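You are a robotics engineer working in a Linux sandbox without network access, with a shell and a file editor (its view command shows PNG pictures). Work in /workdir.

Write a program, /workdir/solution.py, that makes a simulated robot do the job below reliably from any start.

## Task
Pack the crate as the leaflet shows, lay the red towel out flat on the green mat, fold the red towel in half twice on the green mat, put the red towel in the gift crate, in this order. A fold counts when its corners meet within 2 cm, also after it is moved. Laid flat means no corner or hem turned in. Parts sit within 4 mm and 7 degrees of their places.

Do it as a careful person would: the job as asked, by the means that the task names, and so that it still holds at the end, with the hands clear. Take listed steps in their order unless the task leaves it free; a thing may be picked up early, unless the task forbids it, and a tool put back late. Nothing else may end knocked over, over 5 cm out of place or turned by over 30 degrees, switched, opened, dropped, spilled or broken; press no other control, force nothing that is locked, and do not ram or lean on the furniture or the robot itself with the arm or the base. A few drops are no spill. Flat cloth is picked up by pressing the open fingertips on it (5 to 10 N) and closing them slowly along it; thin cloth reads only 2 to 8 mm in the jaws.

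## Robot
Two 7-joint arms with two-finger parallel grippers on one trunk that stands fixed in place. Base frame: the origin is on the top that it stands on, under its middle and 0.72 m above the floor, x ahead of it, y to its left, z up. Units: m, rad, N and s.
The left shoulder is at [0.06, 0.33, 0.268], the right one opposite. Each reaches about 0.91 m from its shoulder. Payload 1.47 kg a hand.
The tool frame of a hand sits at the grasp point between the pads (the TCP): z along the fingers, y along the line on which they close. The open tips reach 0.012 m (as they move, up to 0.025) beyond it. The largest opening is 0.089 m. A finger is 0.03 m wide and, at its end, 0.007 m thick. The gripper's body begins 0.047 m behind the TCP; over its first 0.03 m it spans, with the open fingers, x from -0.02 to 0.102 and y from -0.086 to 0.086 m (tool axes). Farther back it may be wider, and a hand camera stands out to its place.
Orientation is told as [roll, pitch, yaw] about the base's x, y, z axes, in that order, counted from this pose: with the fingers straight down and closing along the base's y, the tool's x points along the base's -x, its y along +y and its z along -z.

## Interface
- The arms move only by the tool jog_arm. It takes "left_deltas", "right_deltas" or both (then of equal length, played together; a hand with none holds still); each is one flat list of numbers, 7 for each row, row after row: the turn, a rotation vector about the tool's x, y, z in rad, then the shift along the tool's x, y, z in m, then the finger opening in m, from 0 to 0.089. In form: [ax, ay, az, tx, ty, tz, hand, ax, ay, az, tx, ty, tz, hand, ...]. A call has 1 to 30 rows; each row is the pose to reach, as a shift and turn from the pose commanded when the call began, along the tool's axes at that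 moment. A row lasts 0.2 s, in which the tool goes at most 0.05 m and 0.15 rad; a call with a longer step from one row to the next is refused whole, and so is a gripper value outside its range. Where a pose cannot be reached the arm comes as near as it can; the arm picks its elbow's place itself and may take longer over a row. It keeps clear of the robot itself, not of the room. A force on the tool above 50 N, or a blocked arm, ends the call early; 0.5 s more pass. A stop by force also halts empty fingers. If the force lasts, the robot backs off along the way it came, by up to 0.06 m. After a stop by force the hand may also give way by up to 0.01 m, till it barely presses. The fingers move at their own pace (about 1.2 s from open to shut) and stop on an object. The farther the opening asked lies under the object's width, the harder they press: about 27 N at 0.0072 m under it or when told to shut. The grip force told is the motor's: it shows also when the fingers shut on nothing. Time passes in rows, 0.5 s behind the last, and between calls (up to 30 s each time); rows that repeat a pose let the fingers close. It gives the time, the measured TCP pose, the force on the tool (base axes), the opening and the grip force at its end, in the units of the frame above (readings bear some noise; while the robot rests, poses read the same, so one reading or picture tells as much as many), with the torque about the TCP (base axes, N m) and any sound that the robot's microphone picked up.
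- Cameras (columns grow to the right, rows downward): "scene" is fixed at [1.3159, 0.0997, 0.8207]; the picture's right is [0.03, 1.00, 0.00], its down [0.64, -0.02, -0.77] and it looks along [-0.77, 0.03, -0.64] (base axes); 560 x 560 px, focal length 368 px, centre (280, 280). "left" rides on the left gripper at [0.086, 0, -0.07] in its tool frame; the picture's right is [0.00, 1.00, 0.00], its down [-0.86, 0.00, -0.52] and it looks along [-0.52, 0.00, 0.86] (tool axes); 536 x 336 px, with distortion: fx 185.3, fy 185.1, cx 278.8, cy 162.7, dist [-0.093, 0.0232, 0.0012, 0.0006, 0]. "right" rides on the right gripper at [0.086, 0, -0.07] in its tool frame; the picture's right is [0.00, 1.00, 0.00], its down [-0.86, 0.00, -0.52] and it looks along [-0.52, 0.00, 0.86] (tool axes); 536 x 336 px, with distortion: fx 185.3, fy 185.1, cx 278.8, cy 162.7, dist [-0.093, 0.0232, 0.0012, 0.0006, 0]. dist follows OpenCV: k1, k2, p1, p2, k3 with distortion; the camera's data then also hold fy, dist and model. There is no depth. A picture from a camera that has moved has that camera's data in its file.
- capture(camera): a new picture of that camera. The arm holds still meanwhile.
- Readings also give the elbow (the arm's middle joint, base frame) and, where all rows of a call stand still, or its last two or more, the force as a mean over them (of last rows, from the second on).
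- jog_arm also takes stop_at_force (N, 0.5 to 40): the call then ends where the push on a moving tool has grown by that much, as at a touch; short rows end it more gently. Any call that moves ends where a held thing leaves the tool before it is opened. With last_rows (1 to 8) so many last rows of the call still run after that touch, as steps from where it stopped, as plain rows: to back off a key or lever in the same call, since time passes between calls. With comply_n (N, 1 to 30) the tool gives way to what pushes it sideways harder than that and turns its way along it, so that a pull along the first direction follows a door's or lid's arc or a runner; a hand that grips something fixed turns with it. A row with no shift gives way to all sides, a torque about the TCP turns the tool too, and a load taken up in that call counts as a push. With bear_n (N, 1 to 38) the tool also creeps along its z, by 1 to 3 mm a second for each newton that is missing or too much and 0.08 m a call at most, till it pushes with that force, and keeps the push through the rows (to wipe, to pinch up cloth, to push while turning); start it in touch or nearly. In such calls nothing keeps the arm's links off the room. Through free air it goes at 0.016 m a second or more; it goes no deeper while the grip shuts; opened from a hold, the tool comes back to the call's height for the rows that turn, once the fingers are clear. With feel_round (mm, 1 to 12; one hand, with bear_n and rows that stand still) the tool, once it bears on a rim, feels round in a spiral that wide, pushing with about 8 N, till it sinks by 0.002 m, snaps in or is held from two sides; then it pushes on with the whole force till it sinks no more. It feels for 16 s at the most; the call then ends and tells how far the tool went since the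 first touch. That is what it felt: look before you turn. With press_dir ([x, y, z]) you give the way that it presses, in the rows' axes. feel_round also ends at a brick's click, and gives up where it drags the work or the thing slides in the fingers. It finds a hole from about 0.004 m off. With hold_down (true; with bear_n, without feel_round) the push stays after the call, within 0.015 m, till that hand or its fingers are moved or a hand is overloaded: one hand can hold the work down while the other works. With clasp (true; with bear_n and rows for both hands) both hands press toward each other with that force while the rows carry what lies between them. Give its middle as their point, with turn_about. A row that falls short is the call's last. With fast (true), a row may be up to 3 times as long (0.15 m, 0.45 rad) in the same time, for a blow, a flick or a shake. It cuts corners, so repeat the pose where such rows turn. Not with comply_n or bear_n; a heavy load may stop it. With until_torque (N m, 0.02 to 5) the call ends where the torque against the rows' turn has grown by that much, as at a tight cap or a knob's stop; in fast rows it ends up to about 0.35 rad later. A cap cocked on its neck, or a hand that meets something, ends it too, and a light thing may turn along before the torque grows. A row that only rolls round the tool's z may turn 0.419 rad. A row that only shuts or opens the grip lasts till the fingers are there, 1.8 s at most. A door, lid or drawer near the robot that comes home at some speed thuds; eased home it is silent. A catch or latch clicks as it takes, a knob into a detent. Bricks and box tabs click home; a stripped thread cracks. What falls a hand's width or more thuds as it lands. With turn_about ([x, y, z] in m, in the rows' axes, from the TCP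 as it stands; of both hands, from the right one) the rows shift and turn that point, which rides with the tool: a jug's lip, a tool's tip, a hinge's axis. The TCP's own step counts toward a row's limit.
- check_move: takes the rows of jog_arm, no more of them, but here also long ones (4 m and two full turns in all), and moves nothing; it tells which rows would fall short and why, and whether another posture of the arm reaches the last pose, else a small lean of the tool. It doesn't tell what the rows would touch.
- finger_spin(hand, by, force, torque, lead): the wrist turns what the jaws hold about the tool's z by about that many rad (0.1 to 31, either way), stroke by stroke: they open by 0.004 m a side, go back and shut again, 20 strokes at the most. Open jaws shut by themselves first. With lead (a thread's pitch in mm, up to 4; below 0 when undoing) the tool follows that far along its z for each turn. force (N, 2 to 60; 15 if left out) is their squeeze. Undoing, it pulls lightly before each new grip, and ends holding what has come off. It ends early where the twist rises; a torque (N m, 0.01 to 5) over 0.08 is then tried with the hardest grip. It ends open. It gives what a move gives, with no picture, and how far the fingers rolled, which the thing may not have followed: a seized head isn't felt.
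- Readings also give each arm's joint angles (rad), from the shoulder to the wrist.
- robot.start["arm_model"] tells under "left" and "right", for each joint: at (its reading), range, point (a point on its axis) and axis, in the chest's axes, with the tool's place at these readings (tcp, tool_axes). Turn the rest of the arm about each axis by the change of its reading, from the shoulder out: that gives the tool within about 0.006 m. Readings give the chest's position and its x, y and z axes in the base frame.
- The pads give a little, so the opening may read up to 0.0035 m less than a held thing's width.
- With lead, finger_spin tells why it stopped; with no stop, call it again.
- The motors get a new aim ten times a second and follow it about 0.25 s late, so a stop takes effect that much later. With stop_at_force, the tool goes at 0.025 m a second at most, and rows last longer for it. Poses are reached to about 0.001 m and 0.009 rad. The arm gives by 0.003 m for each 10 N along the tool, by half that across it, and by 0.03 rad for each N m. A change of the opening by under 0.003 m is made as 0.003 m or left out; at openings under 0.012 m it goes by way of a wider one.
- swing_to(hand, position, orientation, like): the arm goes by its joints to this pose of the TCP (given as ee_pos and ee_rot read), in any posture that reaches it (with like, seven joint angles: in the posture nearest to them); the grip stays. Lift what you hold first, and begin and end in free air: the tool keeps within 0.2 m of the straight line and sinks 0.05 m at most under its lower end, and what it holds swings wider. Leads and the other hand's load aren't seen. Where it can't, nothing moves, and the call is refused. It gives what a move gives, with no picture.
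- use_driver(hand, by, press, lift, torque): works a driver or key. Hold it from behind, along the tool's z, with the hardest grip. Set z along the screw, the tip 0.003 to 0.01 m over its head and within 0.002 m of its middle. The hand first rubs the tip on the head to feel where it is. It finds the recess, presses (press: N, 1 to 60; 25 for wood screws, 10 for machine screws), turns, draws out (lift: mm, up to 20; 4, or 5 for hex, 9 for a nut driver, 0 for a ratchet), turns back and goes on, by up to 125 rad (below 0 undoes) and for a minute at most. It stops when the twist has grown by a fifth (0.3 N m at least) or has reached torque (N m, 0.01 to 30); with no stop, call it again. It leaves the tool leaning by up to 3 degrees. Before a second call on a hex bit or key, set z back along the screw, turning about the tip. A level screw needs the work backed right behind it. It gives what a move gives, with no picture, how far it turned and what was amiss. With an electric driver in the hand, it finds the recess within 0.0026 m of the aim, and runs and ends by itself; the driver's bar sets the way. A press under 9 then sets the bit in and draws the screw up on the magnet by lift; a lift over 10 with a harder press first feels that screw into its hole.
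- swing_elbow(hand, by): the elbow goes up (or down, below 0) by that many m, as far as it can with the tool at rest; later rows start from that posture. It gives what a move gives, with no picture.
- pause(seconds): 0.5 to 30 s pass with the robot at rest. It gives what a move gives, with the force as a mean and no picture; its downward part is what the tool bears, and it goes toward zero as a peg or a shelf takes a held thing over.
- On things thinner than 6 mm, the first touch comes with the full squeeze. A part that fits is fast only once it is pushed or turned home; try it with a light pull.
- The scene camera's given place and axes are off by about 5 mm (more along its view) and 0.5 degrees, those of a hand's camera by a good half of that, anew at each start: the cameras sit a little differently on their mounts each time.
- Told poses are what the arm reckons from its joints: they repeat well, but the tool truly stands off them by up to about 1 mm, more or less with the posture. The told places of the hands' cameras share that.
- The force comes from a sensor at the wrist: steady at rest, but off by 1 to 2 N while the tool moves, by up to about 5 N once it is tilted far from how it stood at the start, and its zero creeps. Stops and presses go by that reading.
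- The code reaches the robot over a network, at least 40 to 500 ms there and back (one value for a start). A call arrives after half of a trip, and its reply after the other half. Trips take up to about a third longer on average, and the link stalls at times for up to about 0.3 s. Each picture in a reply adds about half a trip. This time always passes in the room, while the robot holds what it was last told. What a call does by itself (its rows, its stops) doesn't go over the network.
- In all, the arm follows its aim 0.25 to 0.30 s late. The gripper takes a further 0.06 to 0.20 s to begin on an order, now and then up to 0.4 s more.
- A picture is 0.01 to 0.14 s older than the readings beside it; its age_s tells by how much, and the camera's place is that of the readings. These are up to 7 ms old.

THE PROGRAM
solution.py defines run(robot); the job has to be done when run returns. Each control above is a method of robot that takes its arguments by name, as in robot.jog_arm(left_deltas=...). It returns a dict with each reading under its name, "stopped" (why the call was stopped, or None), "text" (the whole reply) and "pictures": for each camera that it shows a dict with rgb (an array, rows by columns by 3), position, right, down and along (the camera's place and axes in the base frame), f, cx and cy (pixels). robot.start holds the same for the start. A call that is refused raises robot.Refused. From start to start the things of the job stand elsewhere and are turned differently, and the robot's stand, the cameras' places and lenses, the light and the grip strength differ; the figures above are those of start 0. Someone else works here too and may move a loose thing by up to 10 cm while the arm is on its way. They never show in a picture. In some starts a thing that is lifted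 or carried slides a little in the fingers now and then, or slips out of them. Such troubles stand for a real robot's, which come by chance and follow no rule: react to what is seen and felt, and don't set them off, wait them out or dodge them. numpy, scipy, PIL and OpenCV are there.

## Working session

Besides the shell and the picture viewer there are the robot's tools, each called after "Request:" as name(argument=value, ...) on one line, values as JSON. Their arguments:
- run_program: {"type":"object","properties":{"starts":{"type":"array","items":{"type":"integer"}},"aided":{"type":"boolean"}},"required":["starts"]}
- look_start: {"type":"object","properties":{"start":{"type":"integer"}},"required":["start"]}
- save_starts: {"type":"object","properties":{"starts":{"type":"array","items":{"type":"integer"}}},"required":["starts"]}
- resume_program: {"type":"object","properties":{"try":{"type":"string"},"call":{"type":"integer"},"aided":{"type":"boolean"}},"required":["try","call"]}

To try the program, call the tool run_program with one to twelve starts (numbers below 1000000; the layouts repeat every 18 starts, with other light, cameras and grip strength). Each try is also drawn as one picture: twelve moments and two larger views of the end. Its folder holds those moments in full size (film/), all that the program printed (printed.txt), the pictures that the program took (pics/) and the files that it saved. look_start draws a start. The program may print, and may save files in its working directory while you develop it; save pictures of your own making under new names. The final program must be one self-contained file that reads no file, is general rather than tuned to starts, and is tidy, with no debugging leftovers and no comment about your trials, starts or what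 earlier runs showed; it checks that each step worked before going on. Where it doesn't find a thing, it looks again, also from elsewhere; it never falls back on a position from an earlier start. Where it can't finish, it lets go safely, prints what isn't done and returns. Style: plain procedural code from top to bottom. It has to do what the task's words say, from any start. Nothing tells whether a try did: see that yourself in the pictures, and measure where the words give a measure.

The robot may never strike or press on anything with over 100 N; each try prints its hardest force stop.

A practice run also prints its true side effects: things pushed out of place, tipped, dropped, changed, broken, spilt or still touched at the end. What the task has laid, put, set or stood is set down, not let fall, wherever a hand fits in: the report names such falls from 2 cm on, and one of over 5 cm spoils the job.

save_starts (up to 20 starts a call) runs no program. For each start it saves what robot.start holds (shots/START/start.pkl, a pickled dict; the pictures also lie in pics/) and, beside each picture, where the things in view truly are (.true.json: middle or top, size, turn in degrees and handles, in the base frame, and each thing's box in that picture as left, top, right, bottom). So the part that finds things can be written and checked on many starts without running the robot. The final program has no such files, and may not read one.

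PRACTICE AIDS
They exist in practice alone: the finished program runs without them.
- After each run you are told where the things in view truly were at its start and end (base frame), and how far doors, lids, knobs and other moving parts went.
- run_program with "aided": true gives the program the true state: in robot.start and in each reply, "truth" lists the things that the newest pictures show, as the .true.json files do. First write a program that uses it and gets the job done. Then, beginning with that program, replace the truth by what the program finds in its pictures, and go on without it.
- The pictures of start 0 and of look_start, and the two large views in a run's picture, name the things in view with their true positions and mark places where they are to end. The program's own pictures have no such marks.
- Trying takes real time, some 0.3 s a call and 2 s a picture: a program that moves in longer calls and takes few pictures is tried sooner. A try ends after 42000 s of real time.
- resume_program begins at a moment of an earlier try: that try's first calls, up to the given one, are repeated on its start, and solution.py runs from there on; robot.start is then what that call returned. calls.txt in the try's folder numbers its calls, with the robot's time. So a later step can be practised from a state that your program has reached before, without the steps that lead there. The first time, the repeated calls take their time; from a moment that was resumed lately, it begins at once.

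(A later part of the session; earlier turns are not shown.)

View /workdir/viz/a.png

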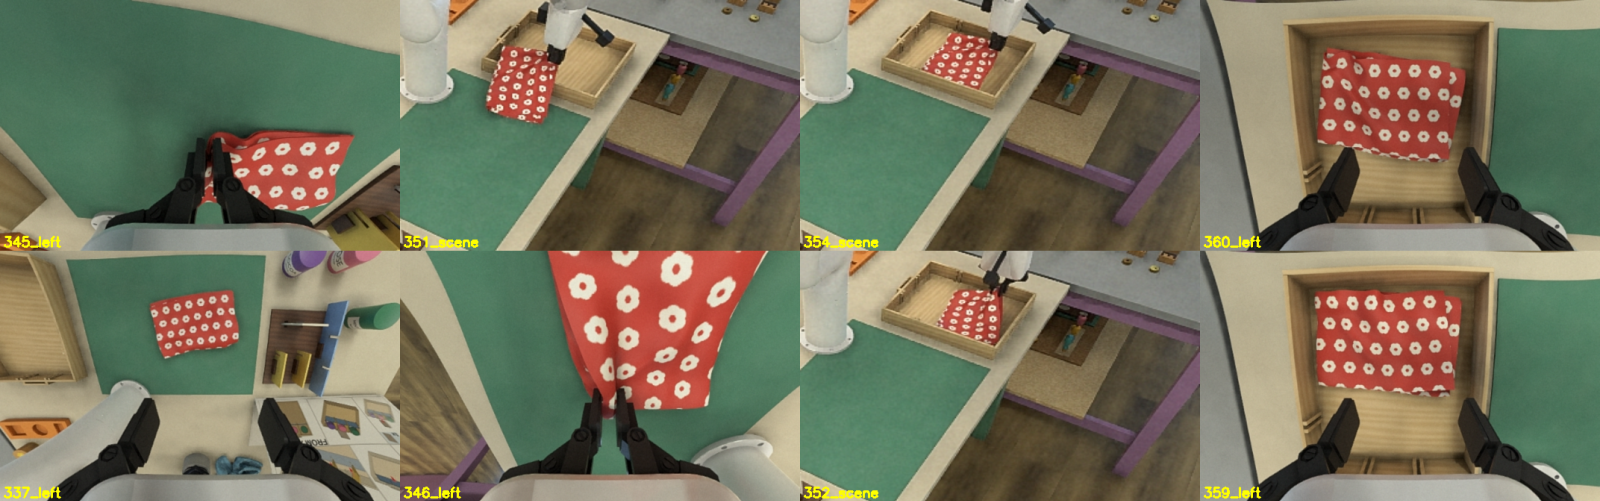

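```bash
cd /workdir && wc -l src/*.py && cat solution.py && cat dev/h.py && cat src/a_motion.py
```

```text
  264 src/a_motion.py
  206 src/b_vision.py
  130 src/c_things.py
  283 src/d_pack.py
  585 src/e_towel.py
  139 src/f_fold.py
 1607 total
import sys; sys.path.insert(0,'/workdir')
from dev.h import *
def rel():
    c=np.array([toM(p) for p in thing('red towel')[0]['own_corners']])*1e3
    return ' '.join('(%d,%d,%d)'%tuple(p) for p in np.round(np.r_[c[:1],c[1:]-c[0]*[1,1,0]])), spread()
def drag(path,more=0.0):
    for k,(u, v, z, yaw, lean, step) in enumerate(path):
        forth=way(np.cos(yaw+more),np.sin(yaw+more))
        carry({"left": (M(u,v,z-0.003), tool_axes(heading(forth), -lean * forth))}, step)
        note(u, rel(), opening('left'))
        if k in (2,4): state['robot'].capture(camera='scene')
    let_go(["left"], 0.022)
    note("stowed", rel())
    travel("left", *viewpoint(M(0.36,0.065,0.2), heading(way(0, -1)), 0.4), 0.1, OPEN); look("left")
P1=((0.10,0.05,0.06,0.2,-0.1,0.015),(0.21,0.045,0.10,0.15,-0.25,0.015),(0.32,0.045,0.10,0.15,-0.25,0.012),(0.41,0.06,0.085,0.3,-0.2,0.01),
    (0.46,0.09,0.06,0.6,0,0.008),(0.473,0.128,0.038,0.78,0.1,0.006))
P2=((0.10,0.05,0.055,0.0,0,0.015),(0.20,0.045,0.10,0.0,0,0.015),(0.30,0.045,0.10,0.0,0,0.012),(0.39,0.06,0.085,0.0,0,0.01),
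    (0.445,0.09,0.06,0.0,0,0.008),(0.46,0.13,0.038,0.0,0,0.006))
P3=((0.20,0.045,0.10,0.15,-0.2,0.04),(0.32,0.05,0.11,0.15,-0.25,0.04),(0.455,0.085,0.07,0.4,0,0.035),(0.473,0.128,0.038,0.6,0.1,0.015))
@guarded
def run(robot):
    r=resumed(robot)
    seen=M(0.027,0.008); out=way(0.987,-0.16); far=np.cross(out,UP); B=seen+0.067*far; bis=unit(out+far)
    exec(variant())
"dev harness: builds the solution from src/ and logs each call"
import glob,time,numpy as np,pickle
np.set_printoptions(precision=4,suppress=True,linewidth=170)
LOG=[]
class Spy:
    def __init__(s,robot): s.r=robot; s.Refused=robot.Refused; s.start=robot.start; s.truth=robot.start.get('truth'); s.f=open('log.txt','a'); s.n=0
    def __getattr__(s,name):
        def call(**kw):
            t=time.time(); s.n+=1
            try: r=getattr(s.r,name)(**kw)
            except s.r.Refused as e:
                print(s.n,name,'REFUSED',e,file=s.f,flush=True); raise
            if 'truth' in r: s.truth=r['truth']
            if name=='capture': print(s.n,name,kw,file=s.f,flush=True); return r
            if name=='check_move': print(s.n,name,r['text'],file=s.f,flush=True); return r
            extra=[l for l in r['text'].split('\n') if not l.startswith(('time_s','left_','right_','chest','left joints','right joints'))]
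            hs=[h for h in('left','right') if h+'_deltas' in kw or kw.get('hand')==h] or ['left','right']
            o={k:v for k,v in kw.items() if 'deltas' not in k and k not in('like','position','orientation','hand')}
            for h in hs:
                print(f"{s.n} {name[:5]} t={r['time_s']} ({time.time()-t:.0f}) {h[0]} n={len(kw.get(h+'_deltas',[]))//7} p={r[h+'_ee_pos']} r={r[h+'_ee_rot']} F={r[h+'_force']} T={r[h+'_ft_torque']} w={r[h+'_gripper_width']} g={r[h+'_grip_force']} q={np.round(r[h+'_joint angles'],2).tolist()}",o or '',extra or '',file=s.f,flush=True)
            return r
        return call
    def note(s,*a): print('#',*a,file=s.f,flush=True)
def source(): return '\n\n'.join(open(f).read() for f in sorted(glob.glob('/workdir/src/*.py')))
exec(compile(source(),'src','exec'),globals())
def init(robot):
    spy=Spy(robot); st=robot.start
    state.update(robot=spy,now=st,aim={},places={},tried=[],chance=np.random.default_rng(0),mount={h:np.zeros(6) for h in HANDS},gains={h:np.ones(3) for h in HANDS},asked={h:(min(OPEN,st[h+'_gripper_width']) if st[h+'_grip_force']<3 else 0.0) for h in HANDS},
        shoulder={'left':np.array([.06,.33,.268]),'right':np.array([.06,-.33,.268])})
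    mod=pickle.load(open('/workdir/shots/0/start.pkl','rb'))['arm_model']
    state['sense']={h:np.sign(np.dot(mod[h]['axis'][6],mod[h]['tool_axes'][2])) for h in HANDS}
    return spy
def note(*a): state['robot'].note(*a)
def thing(name): return [t for t in state['robot'].truth if t['name']==name]
s_=np.sqrt(.5); U=np.array([-s_,s_,0]); V=np.array([s_,s_,0]); MAT=np.array([0.29,0.368,0.003])
def M(u,v,z=0.): return MAT+u*U+v*V+z*UP
def toM(p): d=np.array(p)-MAT; return np.array([d@U,d@V,d[2]])
rad=np.radians
def corners():
    t=thing('red towel')
    return (' '.join('(%d,%d,%d)'%tuple(np.round(toM(c)*1e3)) for c in t[0]['own_corners']),t[0]['lies_open'],t[0]['top_z']) if t else None
def packed(robot):
    r=init(robot); state.update(pickle.load(open('/workdir/dev/state0.pkl','rb')))
    state['mat']=np.array([0.29,0.368,rad(135)]); state['hanging']=M(-0.15,0.05); return r
def shot(c='scene'):
    state['robot'].capture(camera=c); note('towel',corners())
def bare(robot):
    r=init(robot); state['mat']=np.array([0.29,0.368,rad(135)]); state['hanging']=M(-0.15,0.02)
    P=look_round({'right':[40]}); park('right'); P+=look_round({'left':[15]}); balance_colours(P); return r
def guarded(f):
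    def run(robot):
        try: f(robot)
        except Exception as e:
            import traceback; note('FAILED',repr(e),[(x.name,x.lineno) for x in traceback.extract_tb(e.__traceback__)][1:5])
    return run

def mm(p): return '(%d,%d,%d)'%tuple(np.round(toM(p)*1e3))
def stroke(hand,a,b,axes,gap):
    off=-0.025*axes[:,2]+(gap+0.007*abs(axes[2,1])+0.015*abs(axes[2,0]))*UP
    move(hand,a+off+0.05*UP,axes,0.0); move(hand,a+off,step=0.015)
    move(hand,b+off,step=0.01); move(hand,b+off-0.04*axes[:,2]); shot(hand)
def resumed(robot):
    r=packed(robot); state['mount']['left'][:]=0; state['gains']={h:np.ones(3) for h in HANDS}; return r
def tilt(axes,lean): return turn(np.cross(lean,UP))@axes
def ext(w): return np.interp(w,[0.015,0.03,0.045,0.06,0.075,0.089],[0.025,0.0247,0.0235,0.0212,0.0172,0.0121])
def spread():
    c=np.array(thing('red towel')[0]['own_corners']); return round(1e3*max(norm(a-b) for a in c for b in c))
def sweep(hand,middle,axes,span,end=0.0,shift=np.zeros(3),press=7):
    tips=lambda w,z: at_height(middle+(span-w)/2*shift,z)-ext(w)*axes[:,2]
    travel(hand,tips(span,0.03),axes,0.12,span); descend(hand,0.015,3,step=0.0015)
    z=(aim(hand)[0]+ext(span)*axes[:,2])[2]
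    ws=np.r_[[span]*3,np.linspace(span,end,int((span-end)/0.005)+1)[1:],[end]*2]
    play({hand:[(tips(w,z),axes,w) for w in ws]},bear_n=press); note('swept',hand,opening(hand),force(hand),state['now'][hand+'_grip_force'])
    rise(hand,0.045)
def variant():
    "pops the next line of dev/queue.txt"
    L=open('/workdir/dev/queue.txt').read().split('\n'); open('/workdir/dev/queue.txt','w').write('\n'.join(L[1:])); note('variant',L[0]); return L[0]

import os,re
START=int(re.findall(r'start(\d+)',os.getcwd())[-1]) if 'start' in os.getcwd() else -1
KEEP=('mount','gains','mat','crate','hanging')
def keep(): os.makedirs('/workdir/dev/cal',exist_ok=True); pickle.dump({k:state[k] for k in KEEP},open(f'/workdir/dev/cal/{START}.pkl','wb'))
def resumed(robot):
    r=init(robot); state.update(pickle.load(open(f'/workdir/dev/cal/{START}.pkl','rb'))); return r
def bare(robot):
    r=init(robot); P=survey(robot.start); measure_crate('left',spot_crate(P))
    state['mat']=fit([p for p in P if p['hand']=='left'],mat_outline(),'green',state['mat'],(4,2.5))[0]
    state['hanging']=on_mat(-0.15,0.02); note('mat',state['mat']); keep(); state['P']=P; return r
"""Packs the gift crate, lays the towel flat, folds it twice and puts it into the crate."""
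from itertools import product

import cv2
import numpy as np
from scipy import ndimage
from scipy.optimize import least_squares
from scipy.spatial.transform import Rotation
from scipy.special import expit

UP = np.array([0.0, 0.0, 1.0])
DOWN_POSE = np.diag([-1.0, 1.0, -1.0])      # tool axes at roll = pitch = yaw = 0
CAMERA_AT = np.array([0.086, 0.0, -0.07])   # hand camera, in the tool frame
CAMERA_AXES = np.array([[0, 1, 0], [-0.8558, 0, -0.5173], [-0.5173, 0, 0.8558]]).T
HANDS = ("left", "right")
OPEN = 0.089
WRIST = 0.247          # how far the wrist lies behind the grasp point
SAFE_HEIGHT = 0.34     # of a hand that passes over the leaflet

state = {}      # the robot, its last readings, the openings asked and what was found so far


class Trouble(Exception):
    """A step could not be finished."""


# ---------------------------------------------------------------- geometry

def turn(vector):
    return cv2.Rodrigues(np.asarray(vector, float))[0]


def turn_between(a, b):
    """Rotation vector, in base axes, that takes the axes a to the axes b."""
    return Rotation.from_matrix(b @ a.T).as_rotvec()


def along(angle):
    return np.array([np.cos(angle), np.sin(angle), 0.0])


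def heading(vector):
    return np.arctan2(vector[1], vector[0])


def norm(vector):
    return float(np.linalg.norm(vector))


def unit(vector):
    return vector / max(norm(vector), 1e-9)


def wrap(angle, period=2 * np.pi):
    return (angle + period / 2) % period - period / 2


def at_height(point, z):
    return np.array([point[0], point[1], z])


def tool_axes(yaw, lean=(0, 0, 0)):
    """Fingers down at that yaw, then tipped toward the level vector lean by its length."""
    return turn(np.cross(lean, UP)) @ turn(yaw * UP) @ DOWN_POSE


def yaw_and_lean(axes):
    fingers = axes[:, 2]
    lean = unit(at_height(fingers, 0)) * np.arccos(np.clip(-fingers[2], -1, 1))
    return heading(-(turn(np.cross(UP, lean)) @ axes)[:, 0]), lean


# ---------------------------------------------------------------- moving the arms

def pose(hand):
    now = state["now"]
    axes = Rotation.from_euler("xyz", now[hand + "_ee_rot"]).as_matrix() @ DOWN_POSE
    return np.array(now[hand + "_ee_pos"]), axes


def aim(hand):
    return state["aim"].get(hand) or pose(hand)


def opening(hand):
    return state["now"][hand + "_gripper_width"]


def grip_force(hand):
    return state["now"][hand + "_grip_force"]


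def force(hand):
    return np.array(state["now"][hand + "_force"])


def wrench(hand):
    return np.array([state["now"][hand + "_force"], state["now"][hand + "_ft_torque"]])


def shoulder(hand):
    return state["shoulder"][hand]


def wrist_reach(hand, place, axes):
    return norm(place - WRIST * axes[:, 2] - shoulder(hand))


def cramped(hand, place, axes):
    """Whether a pose brings the wrist so near the shoulder that the elbow has to swing down."""
    return wrist_reach(hand, place, axes) < 0.2


def deltas(hand, rows):
    """Rows of (place, axes, opening) in the form that the arm takes; turns may pass half a round."""
    (here, axes), flat, last = aim(hand), [], np.zeros(3)
    for place, row_axes, width in rows:
        twist = axes.T @ turn_between(axes, row_axes)
        last = min(twist, twist - 2 * np.pi * unit(twist), key=lambda other: norm(other - last))
        flat += [*last, *(axes.T @ (place - here)), width]
    return {hand + "_deltas": [float(value) for value in flat]}


def play(paths, **options):
    """Runs rows of (place, axes[, opening]) for one or both hands; tells whether it was stopped."""
    if any(cramped(hand, *row[:2]) and not cramped(hand, *aim(hand)) for hand in paths for row in paths[hand]):
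        raise Trouble("a hand would come too near its own base")
    count = max(len(rows) for rows in paths.values())
    for first in range(0, count, 30):
        orders = {}
        for hand, rows in paths.items():
            part = []
            for row in (rows + rows[-1:] * count)[first:min(first + 30, count)]:
                if len(row) > 2:
                    state["asked"][hand] = row[2]
                part.append((*row[:2], state["asked"][hand]))
            orders.update(deltas(hand, part))
            state["aim"][hand] = part[-1][:2]
        state["now"] = state["robot"].jog_arm(**orders, **options)
        for hand in paths:
            follow_aim(hand, bool(state["now"]["stopped"] or "bear_n" in options))
        if state["now"]["stopped"] or "out of reach" in state["now"]["text"]:
            return True
    return False


def follow_aim(hand, lost):
    """Keeps track of the commanded pose, which the readings only show in coarse steps."""
    (place, axes), (true_place, true_axes) = aim(hand), pose(hand)
    shift, twist = true_place - place, turn_between(axes, true_axes)
    lost = lost or norm(shift) > 0.01 or norm(twist) > 0.06
    share = 1.0 if lost else 0.2 if norm(force(hand)) < 1.5 else 0.0
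    state["aim"][hand] = place + share * shift, turn(share * twist) @ axes


def line(start, end, step=0.04, count=None):
    shift, twist = end[0] - start[0], turn_between(start[1], end[1])
    count = count or int(max(norm(shift) / step, norm(twist) / 0.13)) + 1
    return [(start[0] + shift * k / count, turn(twist * k / count) @ start[1])
            for k in range(1, count + 1)]


def polar(hand, place, axes):
    """A pose about the shoulder. The yaw is counted so that the last joint never meets its stop."""
    out = place - shoulder(hand)
    bearing = heading(out)
    yaw, lean = yaw_and_lean(axes)
    return np.r_[norm(out[:2]), bearing, place[2], (yaw - bearing) % (2 * np.pi),
                 (turn(-bearing * UP) @ lean)[:2]]


def arc(hand, start, end, step=0.04):
    """Rows that lead round the arm's own base instead of past it."""
    a, b = polar(hand, *start), polar(hand, *end)
    wrist = np.pi - state["sense"][hand] * state["now"][hand + "_joint angles"][6]
    a[3] = wrist + wrap(a[3] - wrist)
    for count in range(1, 300):
        rows = []
        for k in range(count + 1):
            reach, bearing, z, yaw, lean_x, lean_y = a + (b - a) * k / count
            rows.append((at_height(shoulder(hand) + reach * along(bearing), z),
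                         tool_axes(yaw + bearing, turn(bearing * UP) @ [lean_x, lean_y, 0])))
        if all(norm(q[0] - p[0]) < step and norm(turn_between(p[1], q[1])) < 0.13
               for p, q in zip(rows, rows[1:])):
            return rows[1:]


def move(hand, place, axes=None, width=None, step=0.04, **options):
    if width is not None:
        state["asked"][hand] = width
    start = aim(hand)
    return play({hand: line(start, (place, start[1] if axes is None else axes), step)}, **options)


def travel(hand, place, axes, height, width=None):
    """Up to a clear height, round the base, and down to the place."""
    if width is not None:
        state["asked"][hand] = width
    mend_posture(hand)
    start = aim(hand)
    lifted = (at_height(start[0], max(height, start[0][2])), start[1])
    above = (at_height(place, max(height, place[2])), axes)
    rows = line(start, lifted) if height > start[0][2] + 0.002 else []
    rows += arc(hand, lifted, above)
    rows += line(above, (place, axes)) if above[0][2] > place[2] + 0.002 else []
    if play({hand: rows}):
        raise Trouble(f"the {hand} arm could not go where it was sent")
    raise_elbow(hand)


def descend(hand, z, touch, step=0.005):
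    """Straight down to z, or till the push has grown by touch; tells whether it met something."""
    place, axes = aim(hand)
    touched = move(hand, at_height(place, z), step=step, stop_at_force=touch)
    if touched:
        place, axes = line((place, axes), pose(hand), count=2)[0]
        state["aim"][hand] = at_height(place, pose(hand)[0][2]), axes
    return touched


def rise(hand, z):
    move(hand, at_height(aim(hand)[0], max(z, aim(hand)[0][2])))


def set_fingers(hand, width):
    play({hand: [(*aim(hand), width)]})


def can_reach(hand, place, axes):
    rows = arc(hand, aim(hand), (at_height(place, max(place[2], 0.15)), axes))
    rows = rows[::-1][::len(rows) // 10 + 1][::-1] + [(place, axes)]
    orders = deltas(hand, [(*row, state["asked"][hand]) for row in rows])
    return "short" not in state["robot"].check_move(**orders)["text"]


def wrist_turn(hand, place, yaw):
    """How far a yaw at that place turns the wrist from the middle of its range."""
    return abs(wrap(yaw - heading(place - shoulder(hand)) - np.pi))


def raise_elbow(hand):
    """Brings an elbow that has swung out sideways back over the line from shoulder to wrist."""
    place, axes = pose(hand)
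    sideways = np.cross(UP, unit(at_height(place - WRIST * axes[:, 2] - shoulder(hand), 0)))
    if abs((np.array(state["now"][hand + "_elbow"]) - shoulder(hand)) @ sideways) > 0.06:
        state["now"] = state["robot"].swing_elbow(hand=hand, by=0.3)
        follow_aim(hand, True)


def mend_posture(hand):
    """Turns back an upper arm that has swung round its shoulder: from there the elbow would sink."""
    if abs(state["now"][hand + "_joint angles"][2]) < np.pi / 2:
        return
    out = at_height(aim(hand)[0] - shoulder(hand), 0)
    rise(hand, 0.2)
    move(hand, aim(hand)[0] + max(0.0, 0.34 - norm(out)) * unit(out))
    now, joints = state["now"], state["now"][hand + "_joint angles"]
    like = [float(state["sense"][hand] * heading(out)), 0.0, 0.0, joints[3], 0.0, joints[5], joints[6]]
    try:
        state["now"] = state["robot"].swing_to(hand=hand, position=list(now[hand + "_ee_pos"]),
                                               orientation=list(now[hand + "_ee_rot"]), like=like)
    except state["robot"].Refused:
        return
    follow_aim(hand, True)
```

```bash
cd /workdir && cat src/b_vision.py src/c_things.py
```

```text
# ---------------------------------------------------------------- pictures

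# Each colour: its range of hue in degrees, its least saturation, and weights on red, green and
# blue that make it stand out from the table.
COLOURS = {
    "wood": ((24, 44), 0.36, (1.0, 0.0, 0.0)),
    "green": ((105, 175), 0.12, (-1.0, 1.0, 0.0)),
    "blue": ((190, 240), 0.1, (-1.0, 0.0, 1.0)),
    "yellow": ((38, 62), 0.48, (0.0, 1.0, -1.2)),
    "pink": ((325, 360), 0.11, (1.0, -1.0, 0.0)),
    "purple": ((255, 310), 0.1, (0.0, -1.0, 1.0)),
    "white": ((0, 360), 0.0, (0.0, 0.0, 0.7)),
    "red": ((342, 376), 0.45, (1.0, -1.0, 0.0)),
}


def prepared(picture, hand):
    rgb = (np.asarray(picture["rgb"]) * state["gains"][hand]).astype(np.float32)
    hsv = cv2.cvtColor(cv2.GaussianBlur(rgb, (0, 0), 0.7) / 255, cv2.COLOR_RGB2HSV)
    fingers = (hsv[..., 2] < 0.27) & (hsv[..., 1] * hsv[..., 2] < 0.075)
    fingers[:172] = False
    fingers[274:] = True
    fingers = cv2.morphologyEx(fingers.astype(np.uint8), cv2.MORPH_OPEN, np.ones((3, 3)))
    return {"hand": hand, "raw": picture, "rgb": rgb, "hsv": hsv,
            "free": cv2.dilate(fingers, np.ones((7, 7))) == 0,
            "told": (np.array(picture["position"]),
                     np.array([picture["right"], picture["down"], picture["along"]]).T),
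            "focal": np.array([picture["f"], picture.get("fy", picture["f"])]),
            "centre": np.array([picture["cx"], picture["cy"]]), "dist": np.array(picture["dist"])}


def look(hand):
    return prepared(state["robot"].capture(camera=hand)["pictures"][hand], hand)


def viewpoint(eye, yaw, tilt):
    """The pose that puts the camera at eye, with the fingers tipped by tilt toward its side."""
    axes = tool_axes(yaw, -tilt * along(yaw))
    return eye - axes @ CAMERA_AT, axes


def camera(picture):
    """The camera's place and axes, corrected for how it really sits on its mount."""
    (place, axes), mount = picture["told"], state["mount"][picture["hand"]]
    return place + axes @ mount[:3], axes @ turn(mount[3:])


def project(picture, points):
    place, axes = camera(picture)
    seen = (points - place) @ axes
    x, y = (seen[..., k] / np.maximum(seen[..., 2], 1e-3) for k in (0, 1))
    k1, k2, p1, p2, k3 = picture["dist"]
    r2 = x * x + y * y
    gain = 1 + r2 * (k1 + r2 * (k2 + r2 * k3))
    bent = np.stack([x * gain + 2 * p1 * x * y + p2 * (r2 + 2 * x * x),
                     y * gain + 2 * p2 * x * y + p1 * (r2 + 2 * y * y)], -1)
    return np.clip(picture["centre"] + picture["focal"] * bent, -5000, 5000)


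def sample(image, pixels, border=cv2.BORDER_CONSTANT):
    flat = pixels.reshape(len(pixels), -1, 2).astype(np.float32)
    values = cv2.remap(image.astype(np.float32), flat, None, cv2.INTER_LINEAR, borderMode=border)
    return values.reshape(pixels.shape[:-1] + image.shape[2:])


def coloured(picture, colour):
    (low, high), least, _ = COLOURS[colour]
    hue, saturation, value = np.moveaxis(picture["hsv"], -1, 0)
    return ((hue - low) % 360 < high - low) & (saturation > least) & (value > 0.18)


def contrast(picture, colour):
    return picture["rgb"] @ np.array(COLOURS[colour][2], np.float32)


# ---------------------------------------------------------------- a rough search from above

CELL = 0.005


def grid(centre, reach, cell=CELL):
    steps = np.arange(-reach, reach + cell / 2, cell)
    return np.stack([*np.meshgrid(centre[0] + steps, centre[1] + steps, indexing="ij"),
                     np.zeros((len(steps), len(steps)))], -1)


def votes(pictures, colour, heights, cells, ignore=None):
    """For each cell, the share of the views that show the colour at these heights above it."""
    hits, views = 0.0, 0.0
    for picture in pictures:
        free = picture["free"] & ~ignore(picture) if ignore else picture["free"]
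        layers = np.dstack([coloured(picture, colour) & free, free])
        for z in heights:
            seen = sample(layers, project(picture, cells + z * UP))
            hits, views = hits + seen[..., 0], views + seen[..., 1]
    return hits / np.maximum(views, 1.3 * len(heights))


def search(layer, cells, size, yaws, count=1, margin=0.006):
    """The best (score, [x, y, yaw]) of a rectangle, or of a disc, that is full inside and empty around."""
    offsets = grid((0, 0), norm(size) / 2 + 0.035)
    scores = []
    for yaw in yaws:
        local = offsets @ turn(yaw * UP)
        beyond = (np.max(np.abs(local[..., :2]) - np.array(size) / 2, -1) if len(size) == 2
                  else np.linalg.norm(local, axis=-1) - size[0] / 2)
        inside, around = beyond < 0.002, (beyond > margin) & (beyond < margin + 0.014)
        kernels = [inside / inside.sum() - side / side.sum()
                   for side in (around & (local[..., 1] > 0), around & (local[..., 1] < 0))]
        scores.append(np.min([cv2.filter2D(layer.astype(float), -1, kernel) for kernel in kernels], 0))
    best, which = np.max(scores, 0), np.argmax(scores, 0)
    found = []
    for _ in range(count):
        index = np.unravel_index(np.argmax(best), best.shape)
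        found.append((best[index], np.r_[cells[index][:2], yaws[which[index]]]))
        best[np.linalg.norm(cells - cells[index], axis=-1) < 0.045] = -1
    return found


# ---------------------------------------------------------------- fitting outlines to pictures

def edge(start, end, face, other, spacing, least=1):
    """Samples (point, half length, face normal, face normal) of the edge between two faces."""
    start, end = np.array(start, float), np.array(end, float)
    count = max(least, round(norm(end - start) / spacing))
    step = (end - start) / count
    return [(start + (k + 0.5) * step, 0.35 * step, face, other) for k in range(count)]


def prism(corners, low, high, spacing):
    """The edges of an upright convex solid; its corners go round counter-clockwise."""
    corners = [at_height(corner, 0) for corner in corners]
    edges, least = [], 4 if len(corners) == 4 else 1
    for before, a, b in zip(corners[-1:] + corners, corners, corners[1:] + corners):
        side, last_side = unit(np.cross(b - a, UP)), unit(np.cross(a - before, UP))
        edges += edge(a + high * UP, b + high * UP, UP, side, spacing, least)
        edges += edge(a + low * UP, b + low * UP, -UP, side, spacing, least)
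        edges += edge(a + low * UP, a + high * UP, side, last_side, spacing)
    return np.array(edges)


def rectangle(length, width):
    return [np.array([x * length, y * width]) / 2 for x, y in ((1, 1), (-1, 1), (-1, -1), (1, -1))]


def level_frame(place):
    return at_height(place, 0), turn(place[2] * UP)


def find_edges(picture, outline, frame, colour, reach):
    """Which samples of the outline are in view and found, and where and across what they lie."""
    origin, axes = frame
    points, half, face, other = (outline[:, k] @ axes.T for k in range(4))
    points = points + origin
    sight = camera(picture)[0] - points
    on_outline = (((sight * face).sum(1) > 0) != ((sight * other).sum(1) > 0)) | (face == other).all(1)
    pixels = project(picture, points)
    tangent = project(picture, points + half) - pixels
    normal = tangent[:, ::-1] * [-1, 1] / (np.linalg.norm(tangent, axis=1, keepdims=True) + 1e-9)
    outward = project(picture, points + 1e-4 * (face + other)) - pixels
    normal *= np.sign((normal * outward).sum(1, keepdims=True))
    across = np.arange(-reach - 1.5, reach + 1.6, 0.25)
    patch = (pixels[:, None, None] + across[:, None, None] * normal[:, None, None]
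             + np.linspace(-1, 1, 5)[:, None] * tangent[:, None, None])
    profile = sample(contrast(picture, colour), patch, cv2.BORDER_REPLICATE).mean(2)
    fall = -4 * ndimage.gaussian_filter1d(profile, 2.5, axis=1, order=1)
    peak = np.argmax(fall[:, 6:-6], 1) + 6
    a, b, c = (fall[np.arange(len(peak)), peak + k] for k in (-1, 0, 1))
    offset = across[peak] + 0.125 * np.clip((a - c) / np.minimum(a - 2 * b + c, -1e-6), -2, 2)
    in_view = on_outline & (sample(picture["free"], pixels[:, None] + [[-3, -3], [3, 3]]).min(1) > 0.9)
    found = in_view & (b >= np.maximum(a, c)) & (b > 3.5)
    return in_view, found, pixels + offset[:, None] * normal, normal, np.minimum(b / 14, 1)


def fit(pictures, outline, colour, guess, reaches=(4, 2.5, 1.5), frame=level_frame, calibrate=False):
    """Moves a guess till the outline lies on the pictures' edges; also gives the share that does.

    With calibrate, the seat of the camera on its mount is found along with it.
    """
    hand, count = pictures[0]["hand"], len(guess)
    values = np.r_[guess, state["mount"][hand] if calibrate else []]
    stiffness = np.r_[[150.0, 150.0, 15.0][:count], [100.0] * 3, [60.0] * 3][:len(values)]

    def misses(trial, edges, expected=None):
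        if calibrate:
            state["mount"][hand] = trial[count:].copy()
        origin, axes = frame(trial[:count])
        gaps = [((project(picture, origin + outline[found, 0] @ axes.T) - pixels[found])
                 * normal[found]).sum(1) * (1 if expected is None else weight[found])
                for picture, (_, found, pixels, normal, weight) in zip(pictures, edges)]
        return np.concatenate(gaps if expected is None else gaps + [(trial - expected) * stiffness])

    for reach in reaches:
        edges = [find_edges(picture, outline, frame(values[:count]), colour, reach)
                 for picture in pictures]
        expected = np.r_[values[:count], np.zeros(6)][:len(values)]
        values = least_squares(misses, values, args=(edges, expected), loss="soft_l1",
                               f_scale=0.15 * reach, x_scale=1e-3, max_nfev=12).x
        gaps = misses(values, edges)
    in_view = sum(seen[0].sum() for seen in edges)
    return values[:count], (np.abs(gaps) < 0.6 * reaches[-1]).sum() / max(in_view, 8)


def best_fit(pictures, outline, colour, guesses, reaches=(4, 2.5, 1.5)):
    return max((fit(pictures, outline, colour, guess, reaches) for guess in guesses),
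               key=lambda result: result[1])
# ---------------------------------------------------------------- the things of the job

# The crate in its own frame: x across it, y from the back with the pocket to the front.
RIM, FLOOR, WALL = 0.0415, 0.005, 0.0056
HALF_WIDTH, HALF_DEPTH = 0.1178, 0.1347
GROOVE, RIB = 0.0054, 0.0058
SIDE_GROOVES_Y, BACK_GROOVES_X = -0.0559, 0.039
POCKET_HALF_WIDTH, POCKET_Y = 0.0288, -0.1431

MAT_SIZE, MAT_TOP, MAT_GREEN = (0.456, 0.346), 0.003, np.array([0.68, 1.0, 0.79])
RACK_TOP, BOARD_THICKNESS, TIN_WIDTH = 0.006, 0.004, 0.053

# Boards: colour, length and height. Tins: colour and height.
BOARDS = {"long divider": ("blue", 0.234, 0.05), "first short divider": ("yellow", 0.088, 0.05),
          "second short divider": ("yellow", 0.088, 0.05), "greeting board": ("white", 0.056, 0.085)}
DIVIDERS = list(BOARDS)[:3]
TINS = {"tea tin": ("green", 0.070), "candle tin": ("pink", 0.062), "cocoa tin": ("purple", 0.066)}

# Where the leaflet puts them: x, y and yaw in the crate's frame. A short divider's notch is ahead.
CELLS_X, CELLS_Y = 0.0794, -0.0963
PLACES = {"long divider": (0.0, SIDE_GROOVES_Y, 0.0),
          "first short divider": (-BACK_GROOVES_X, -0.0899, np.pi / 2),
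          "second short divider": (BACK_GROOVES_X, -0.0899, np.pi / 2),
          "tea tin": (CELLS_X, CELLS_Y, 0.0), "candle tin": (0.0, CELLS_Y, 0.0),
          "cocoa tin": (-CELLS_X, CELLS_Y, 0.0), "greeting board": (0.0, POCKET_Y, 0.0)}


def crate_outline():
    """The edges of the light top of the crate's walls, ribs and pocket."""
    edges = []

    def add(start, end, outward, spacing=0.018):
        outward = at_height(outward, 0)
        edges.extend(edge(at_height(start, RIM), at_height(end, RIM), outward, outward, spacing))

    x, y, groove_y = HALF_WIDTH, HALF_DEPTH, SIDE_GROOVES_Y
    for side in (-1, 1):
        add((side * x, 0.005 - y), (side * x, groove_y - 0.012), (-side, 0))
        add((side * x, groove_y + 0.012), (side * x, y - 0.005), (-side, 0))
        add((side * (x + WALL), -y), (side * (x + WALL), y), (side, 0))
        add((side * (x - 0.005), -y), (side * (BACK_GROOVES_X + 0.012), -y), (0, 1))
        add((side * x, -y - WALL), (side * (POCKET_HALF_WIDTH + 0.008), -y - WALL), (0, -1))
        add((side * POCKET_HALF_WIDTH, -y - WALL), (side * POCKET_HALF_WIDTH, -y - 2 * WALL), (-side, 0))
        add((-POCKET_HALF_WIDTH, POCKET_Y + side * WALL / 2), (POCKET_HALF_WIDTH, POCKET_Y + side * WALL / 2),
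            (0, -side), 0.01)
        for rib in (-1, 1):
            for off, facing in ((rib * GROOVE / 2, -rib), (rib * (GROOVE / 2 + RIB), rib)):
                add((side * x, groove_y + off), (side * (x - RIB), groove_y + off), (0, facing))
                add((side * BACK_GROOVES_X + off, -y), (side * BACK_GROOVES_X + off, RIB - y), (facing, 0))
    add((0.012 - BACK_GROOVES_X, -y), (BACK_GROOVES_X - 0.012, -y), (0, 1))
    add((0.005 - x, y), (x - 0.005, y), (0, -1))
    add((-x, y + WALL), (x, y + WALL), (0, 1))
    return np.array(edges)


def board_outline(name, foot):
    _, length, height = BOARDS[name]
    return prism(rectangle(length, BOARD_THICKNESS), foot, foot + height, 0.008)


def tin_outline(name, foot):
    corners = [TIN_WIDTH / 2 * along(angle) for angle in np.radians(np.arange(0, 360, 10))]
    return prism(corners, foot, foot + TINS[name][1], 0.012)


def mat_outline():
    return prism(rectangle(*MAT_SIZE), 0.0, MAT_TOP, 0.02)


def shifted(place, x, y, yaw=0.0):
    """A place (x, y, yaw) that is given in the frame of another."""
    return np.r_[(at_height(place, 0) + turn(place[2] * UP) @ [x, y, 0])[:2], place[2] + yaw]


def mat_pixels(picture):
    corners = [at_height(shifted(state["mat"], *corner), MAT_TOP) for corner in rectangle(*MAT_SIZE)]
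    rim = [a + share * (b - a) for a, b in zip(corners, corners[1:] + corners) for share in np.arange(0, 1, 0.05)]
    mask = np.zeros(picture["free"].shape, np.uint8)
    cv2.fillPoly(mask, [project(picture, np.array(rim)).astype(np.int32)], 1)
    return cv2.dilate(mask, np.ones((7, 7))) > 0


# ---------------------------------------------------------------- finding them

WORK_AREA = ((0.35, 0.05), 0.85)
HALF_TURN = np.radians(np.arange(0, 180, 3))


def spot_mat(pictures):
    cells = grid(*WORK_AREA)
    layer = votes(pictures, "green", [MAT_TOP], cells) + votes(pictures, "red", [MAT_TOP], cells)
    score, guess = search(layer, cells, MAT_SIZE, HALF_TURN)[0]
    return fit(pictures, mat_outline(), "green", guess, (6, 4, 3))[0] if score > 0.5 else None


def balance_colours(pictures):
    """Takes each camera's colour cast out of its pictures, with the mat's green as the measure."""
    for hand in HANDS:
        greens = [picture["rgb"][mat_pixels(picture) & coloured(picture, "green")]
                  for picture in pictures if picture["hand"] == hand]
        if sum(map(len, greens)) > 2000:
            green = np.median(np.concatenate(greens), 0)
            state["gains"][hand] = state["gains"][hand] * MAT_GREEN * green[1] / green
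    return [prepared(picture["raw"], picture["hand"]) for picture in pictures]


def spot_crate(pictures, area=WORK_AREA):
    cells = grid(*area)
    size = (2 * (HALF_WIDTH + WALL), 2 * (HALF_DEPTH + WALL))
    score, guess = search(votes(pictures, "wood", [RIM], cells), cells, size, HALF_TURN)[0]
    state["score"] = score
    return guess if score > 0.3 else None


def spot_tin(pictures, name, area=WORK_AREA):
    colour, height = TINS[name]
    cells = grid(*area)
    layer = votes(pictures, colour, [height], cells, mat_pixels if colour == "green" else None)
    score, guess = search(layer, cells, (TIN_WIDTH,), [0.0])[0]
    state["score"] = score
    return guess if score > 0.35 else None


def spot_boards(pictures, name, area=WORK_AREA, yaws=HALF_TURN, count=1):
    colour, length, height = BOARDS[name]
    cells = grid(*area)
    layer = votes(pictures, colour, RACK_TOP + height * np.array([0.4, 0.6, 0.8]), cells)
    found = search(layer, cells, (length, 0.01), yaws, count, margin=0.01)
    state["score"] = [f[0] for f in found]
    return [guess for score, guess in found if score > 0.2]
```

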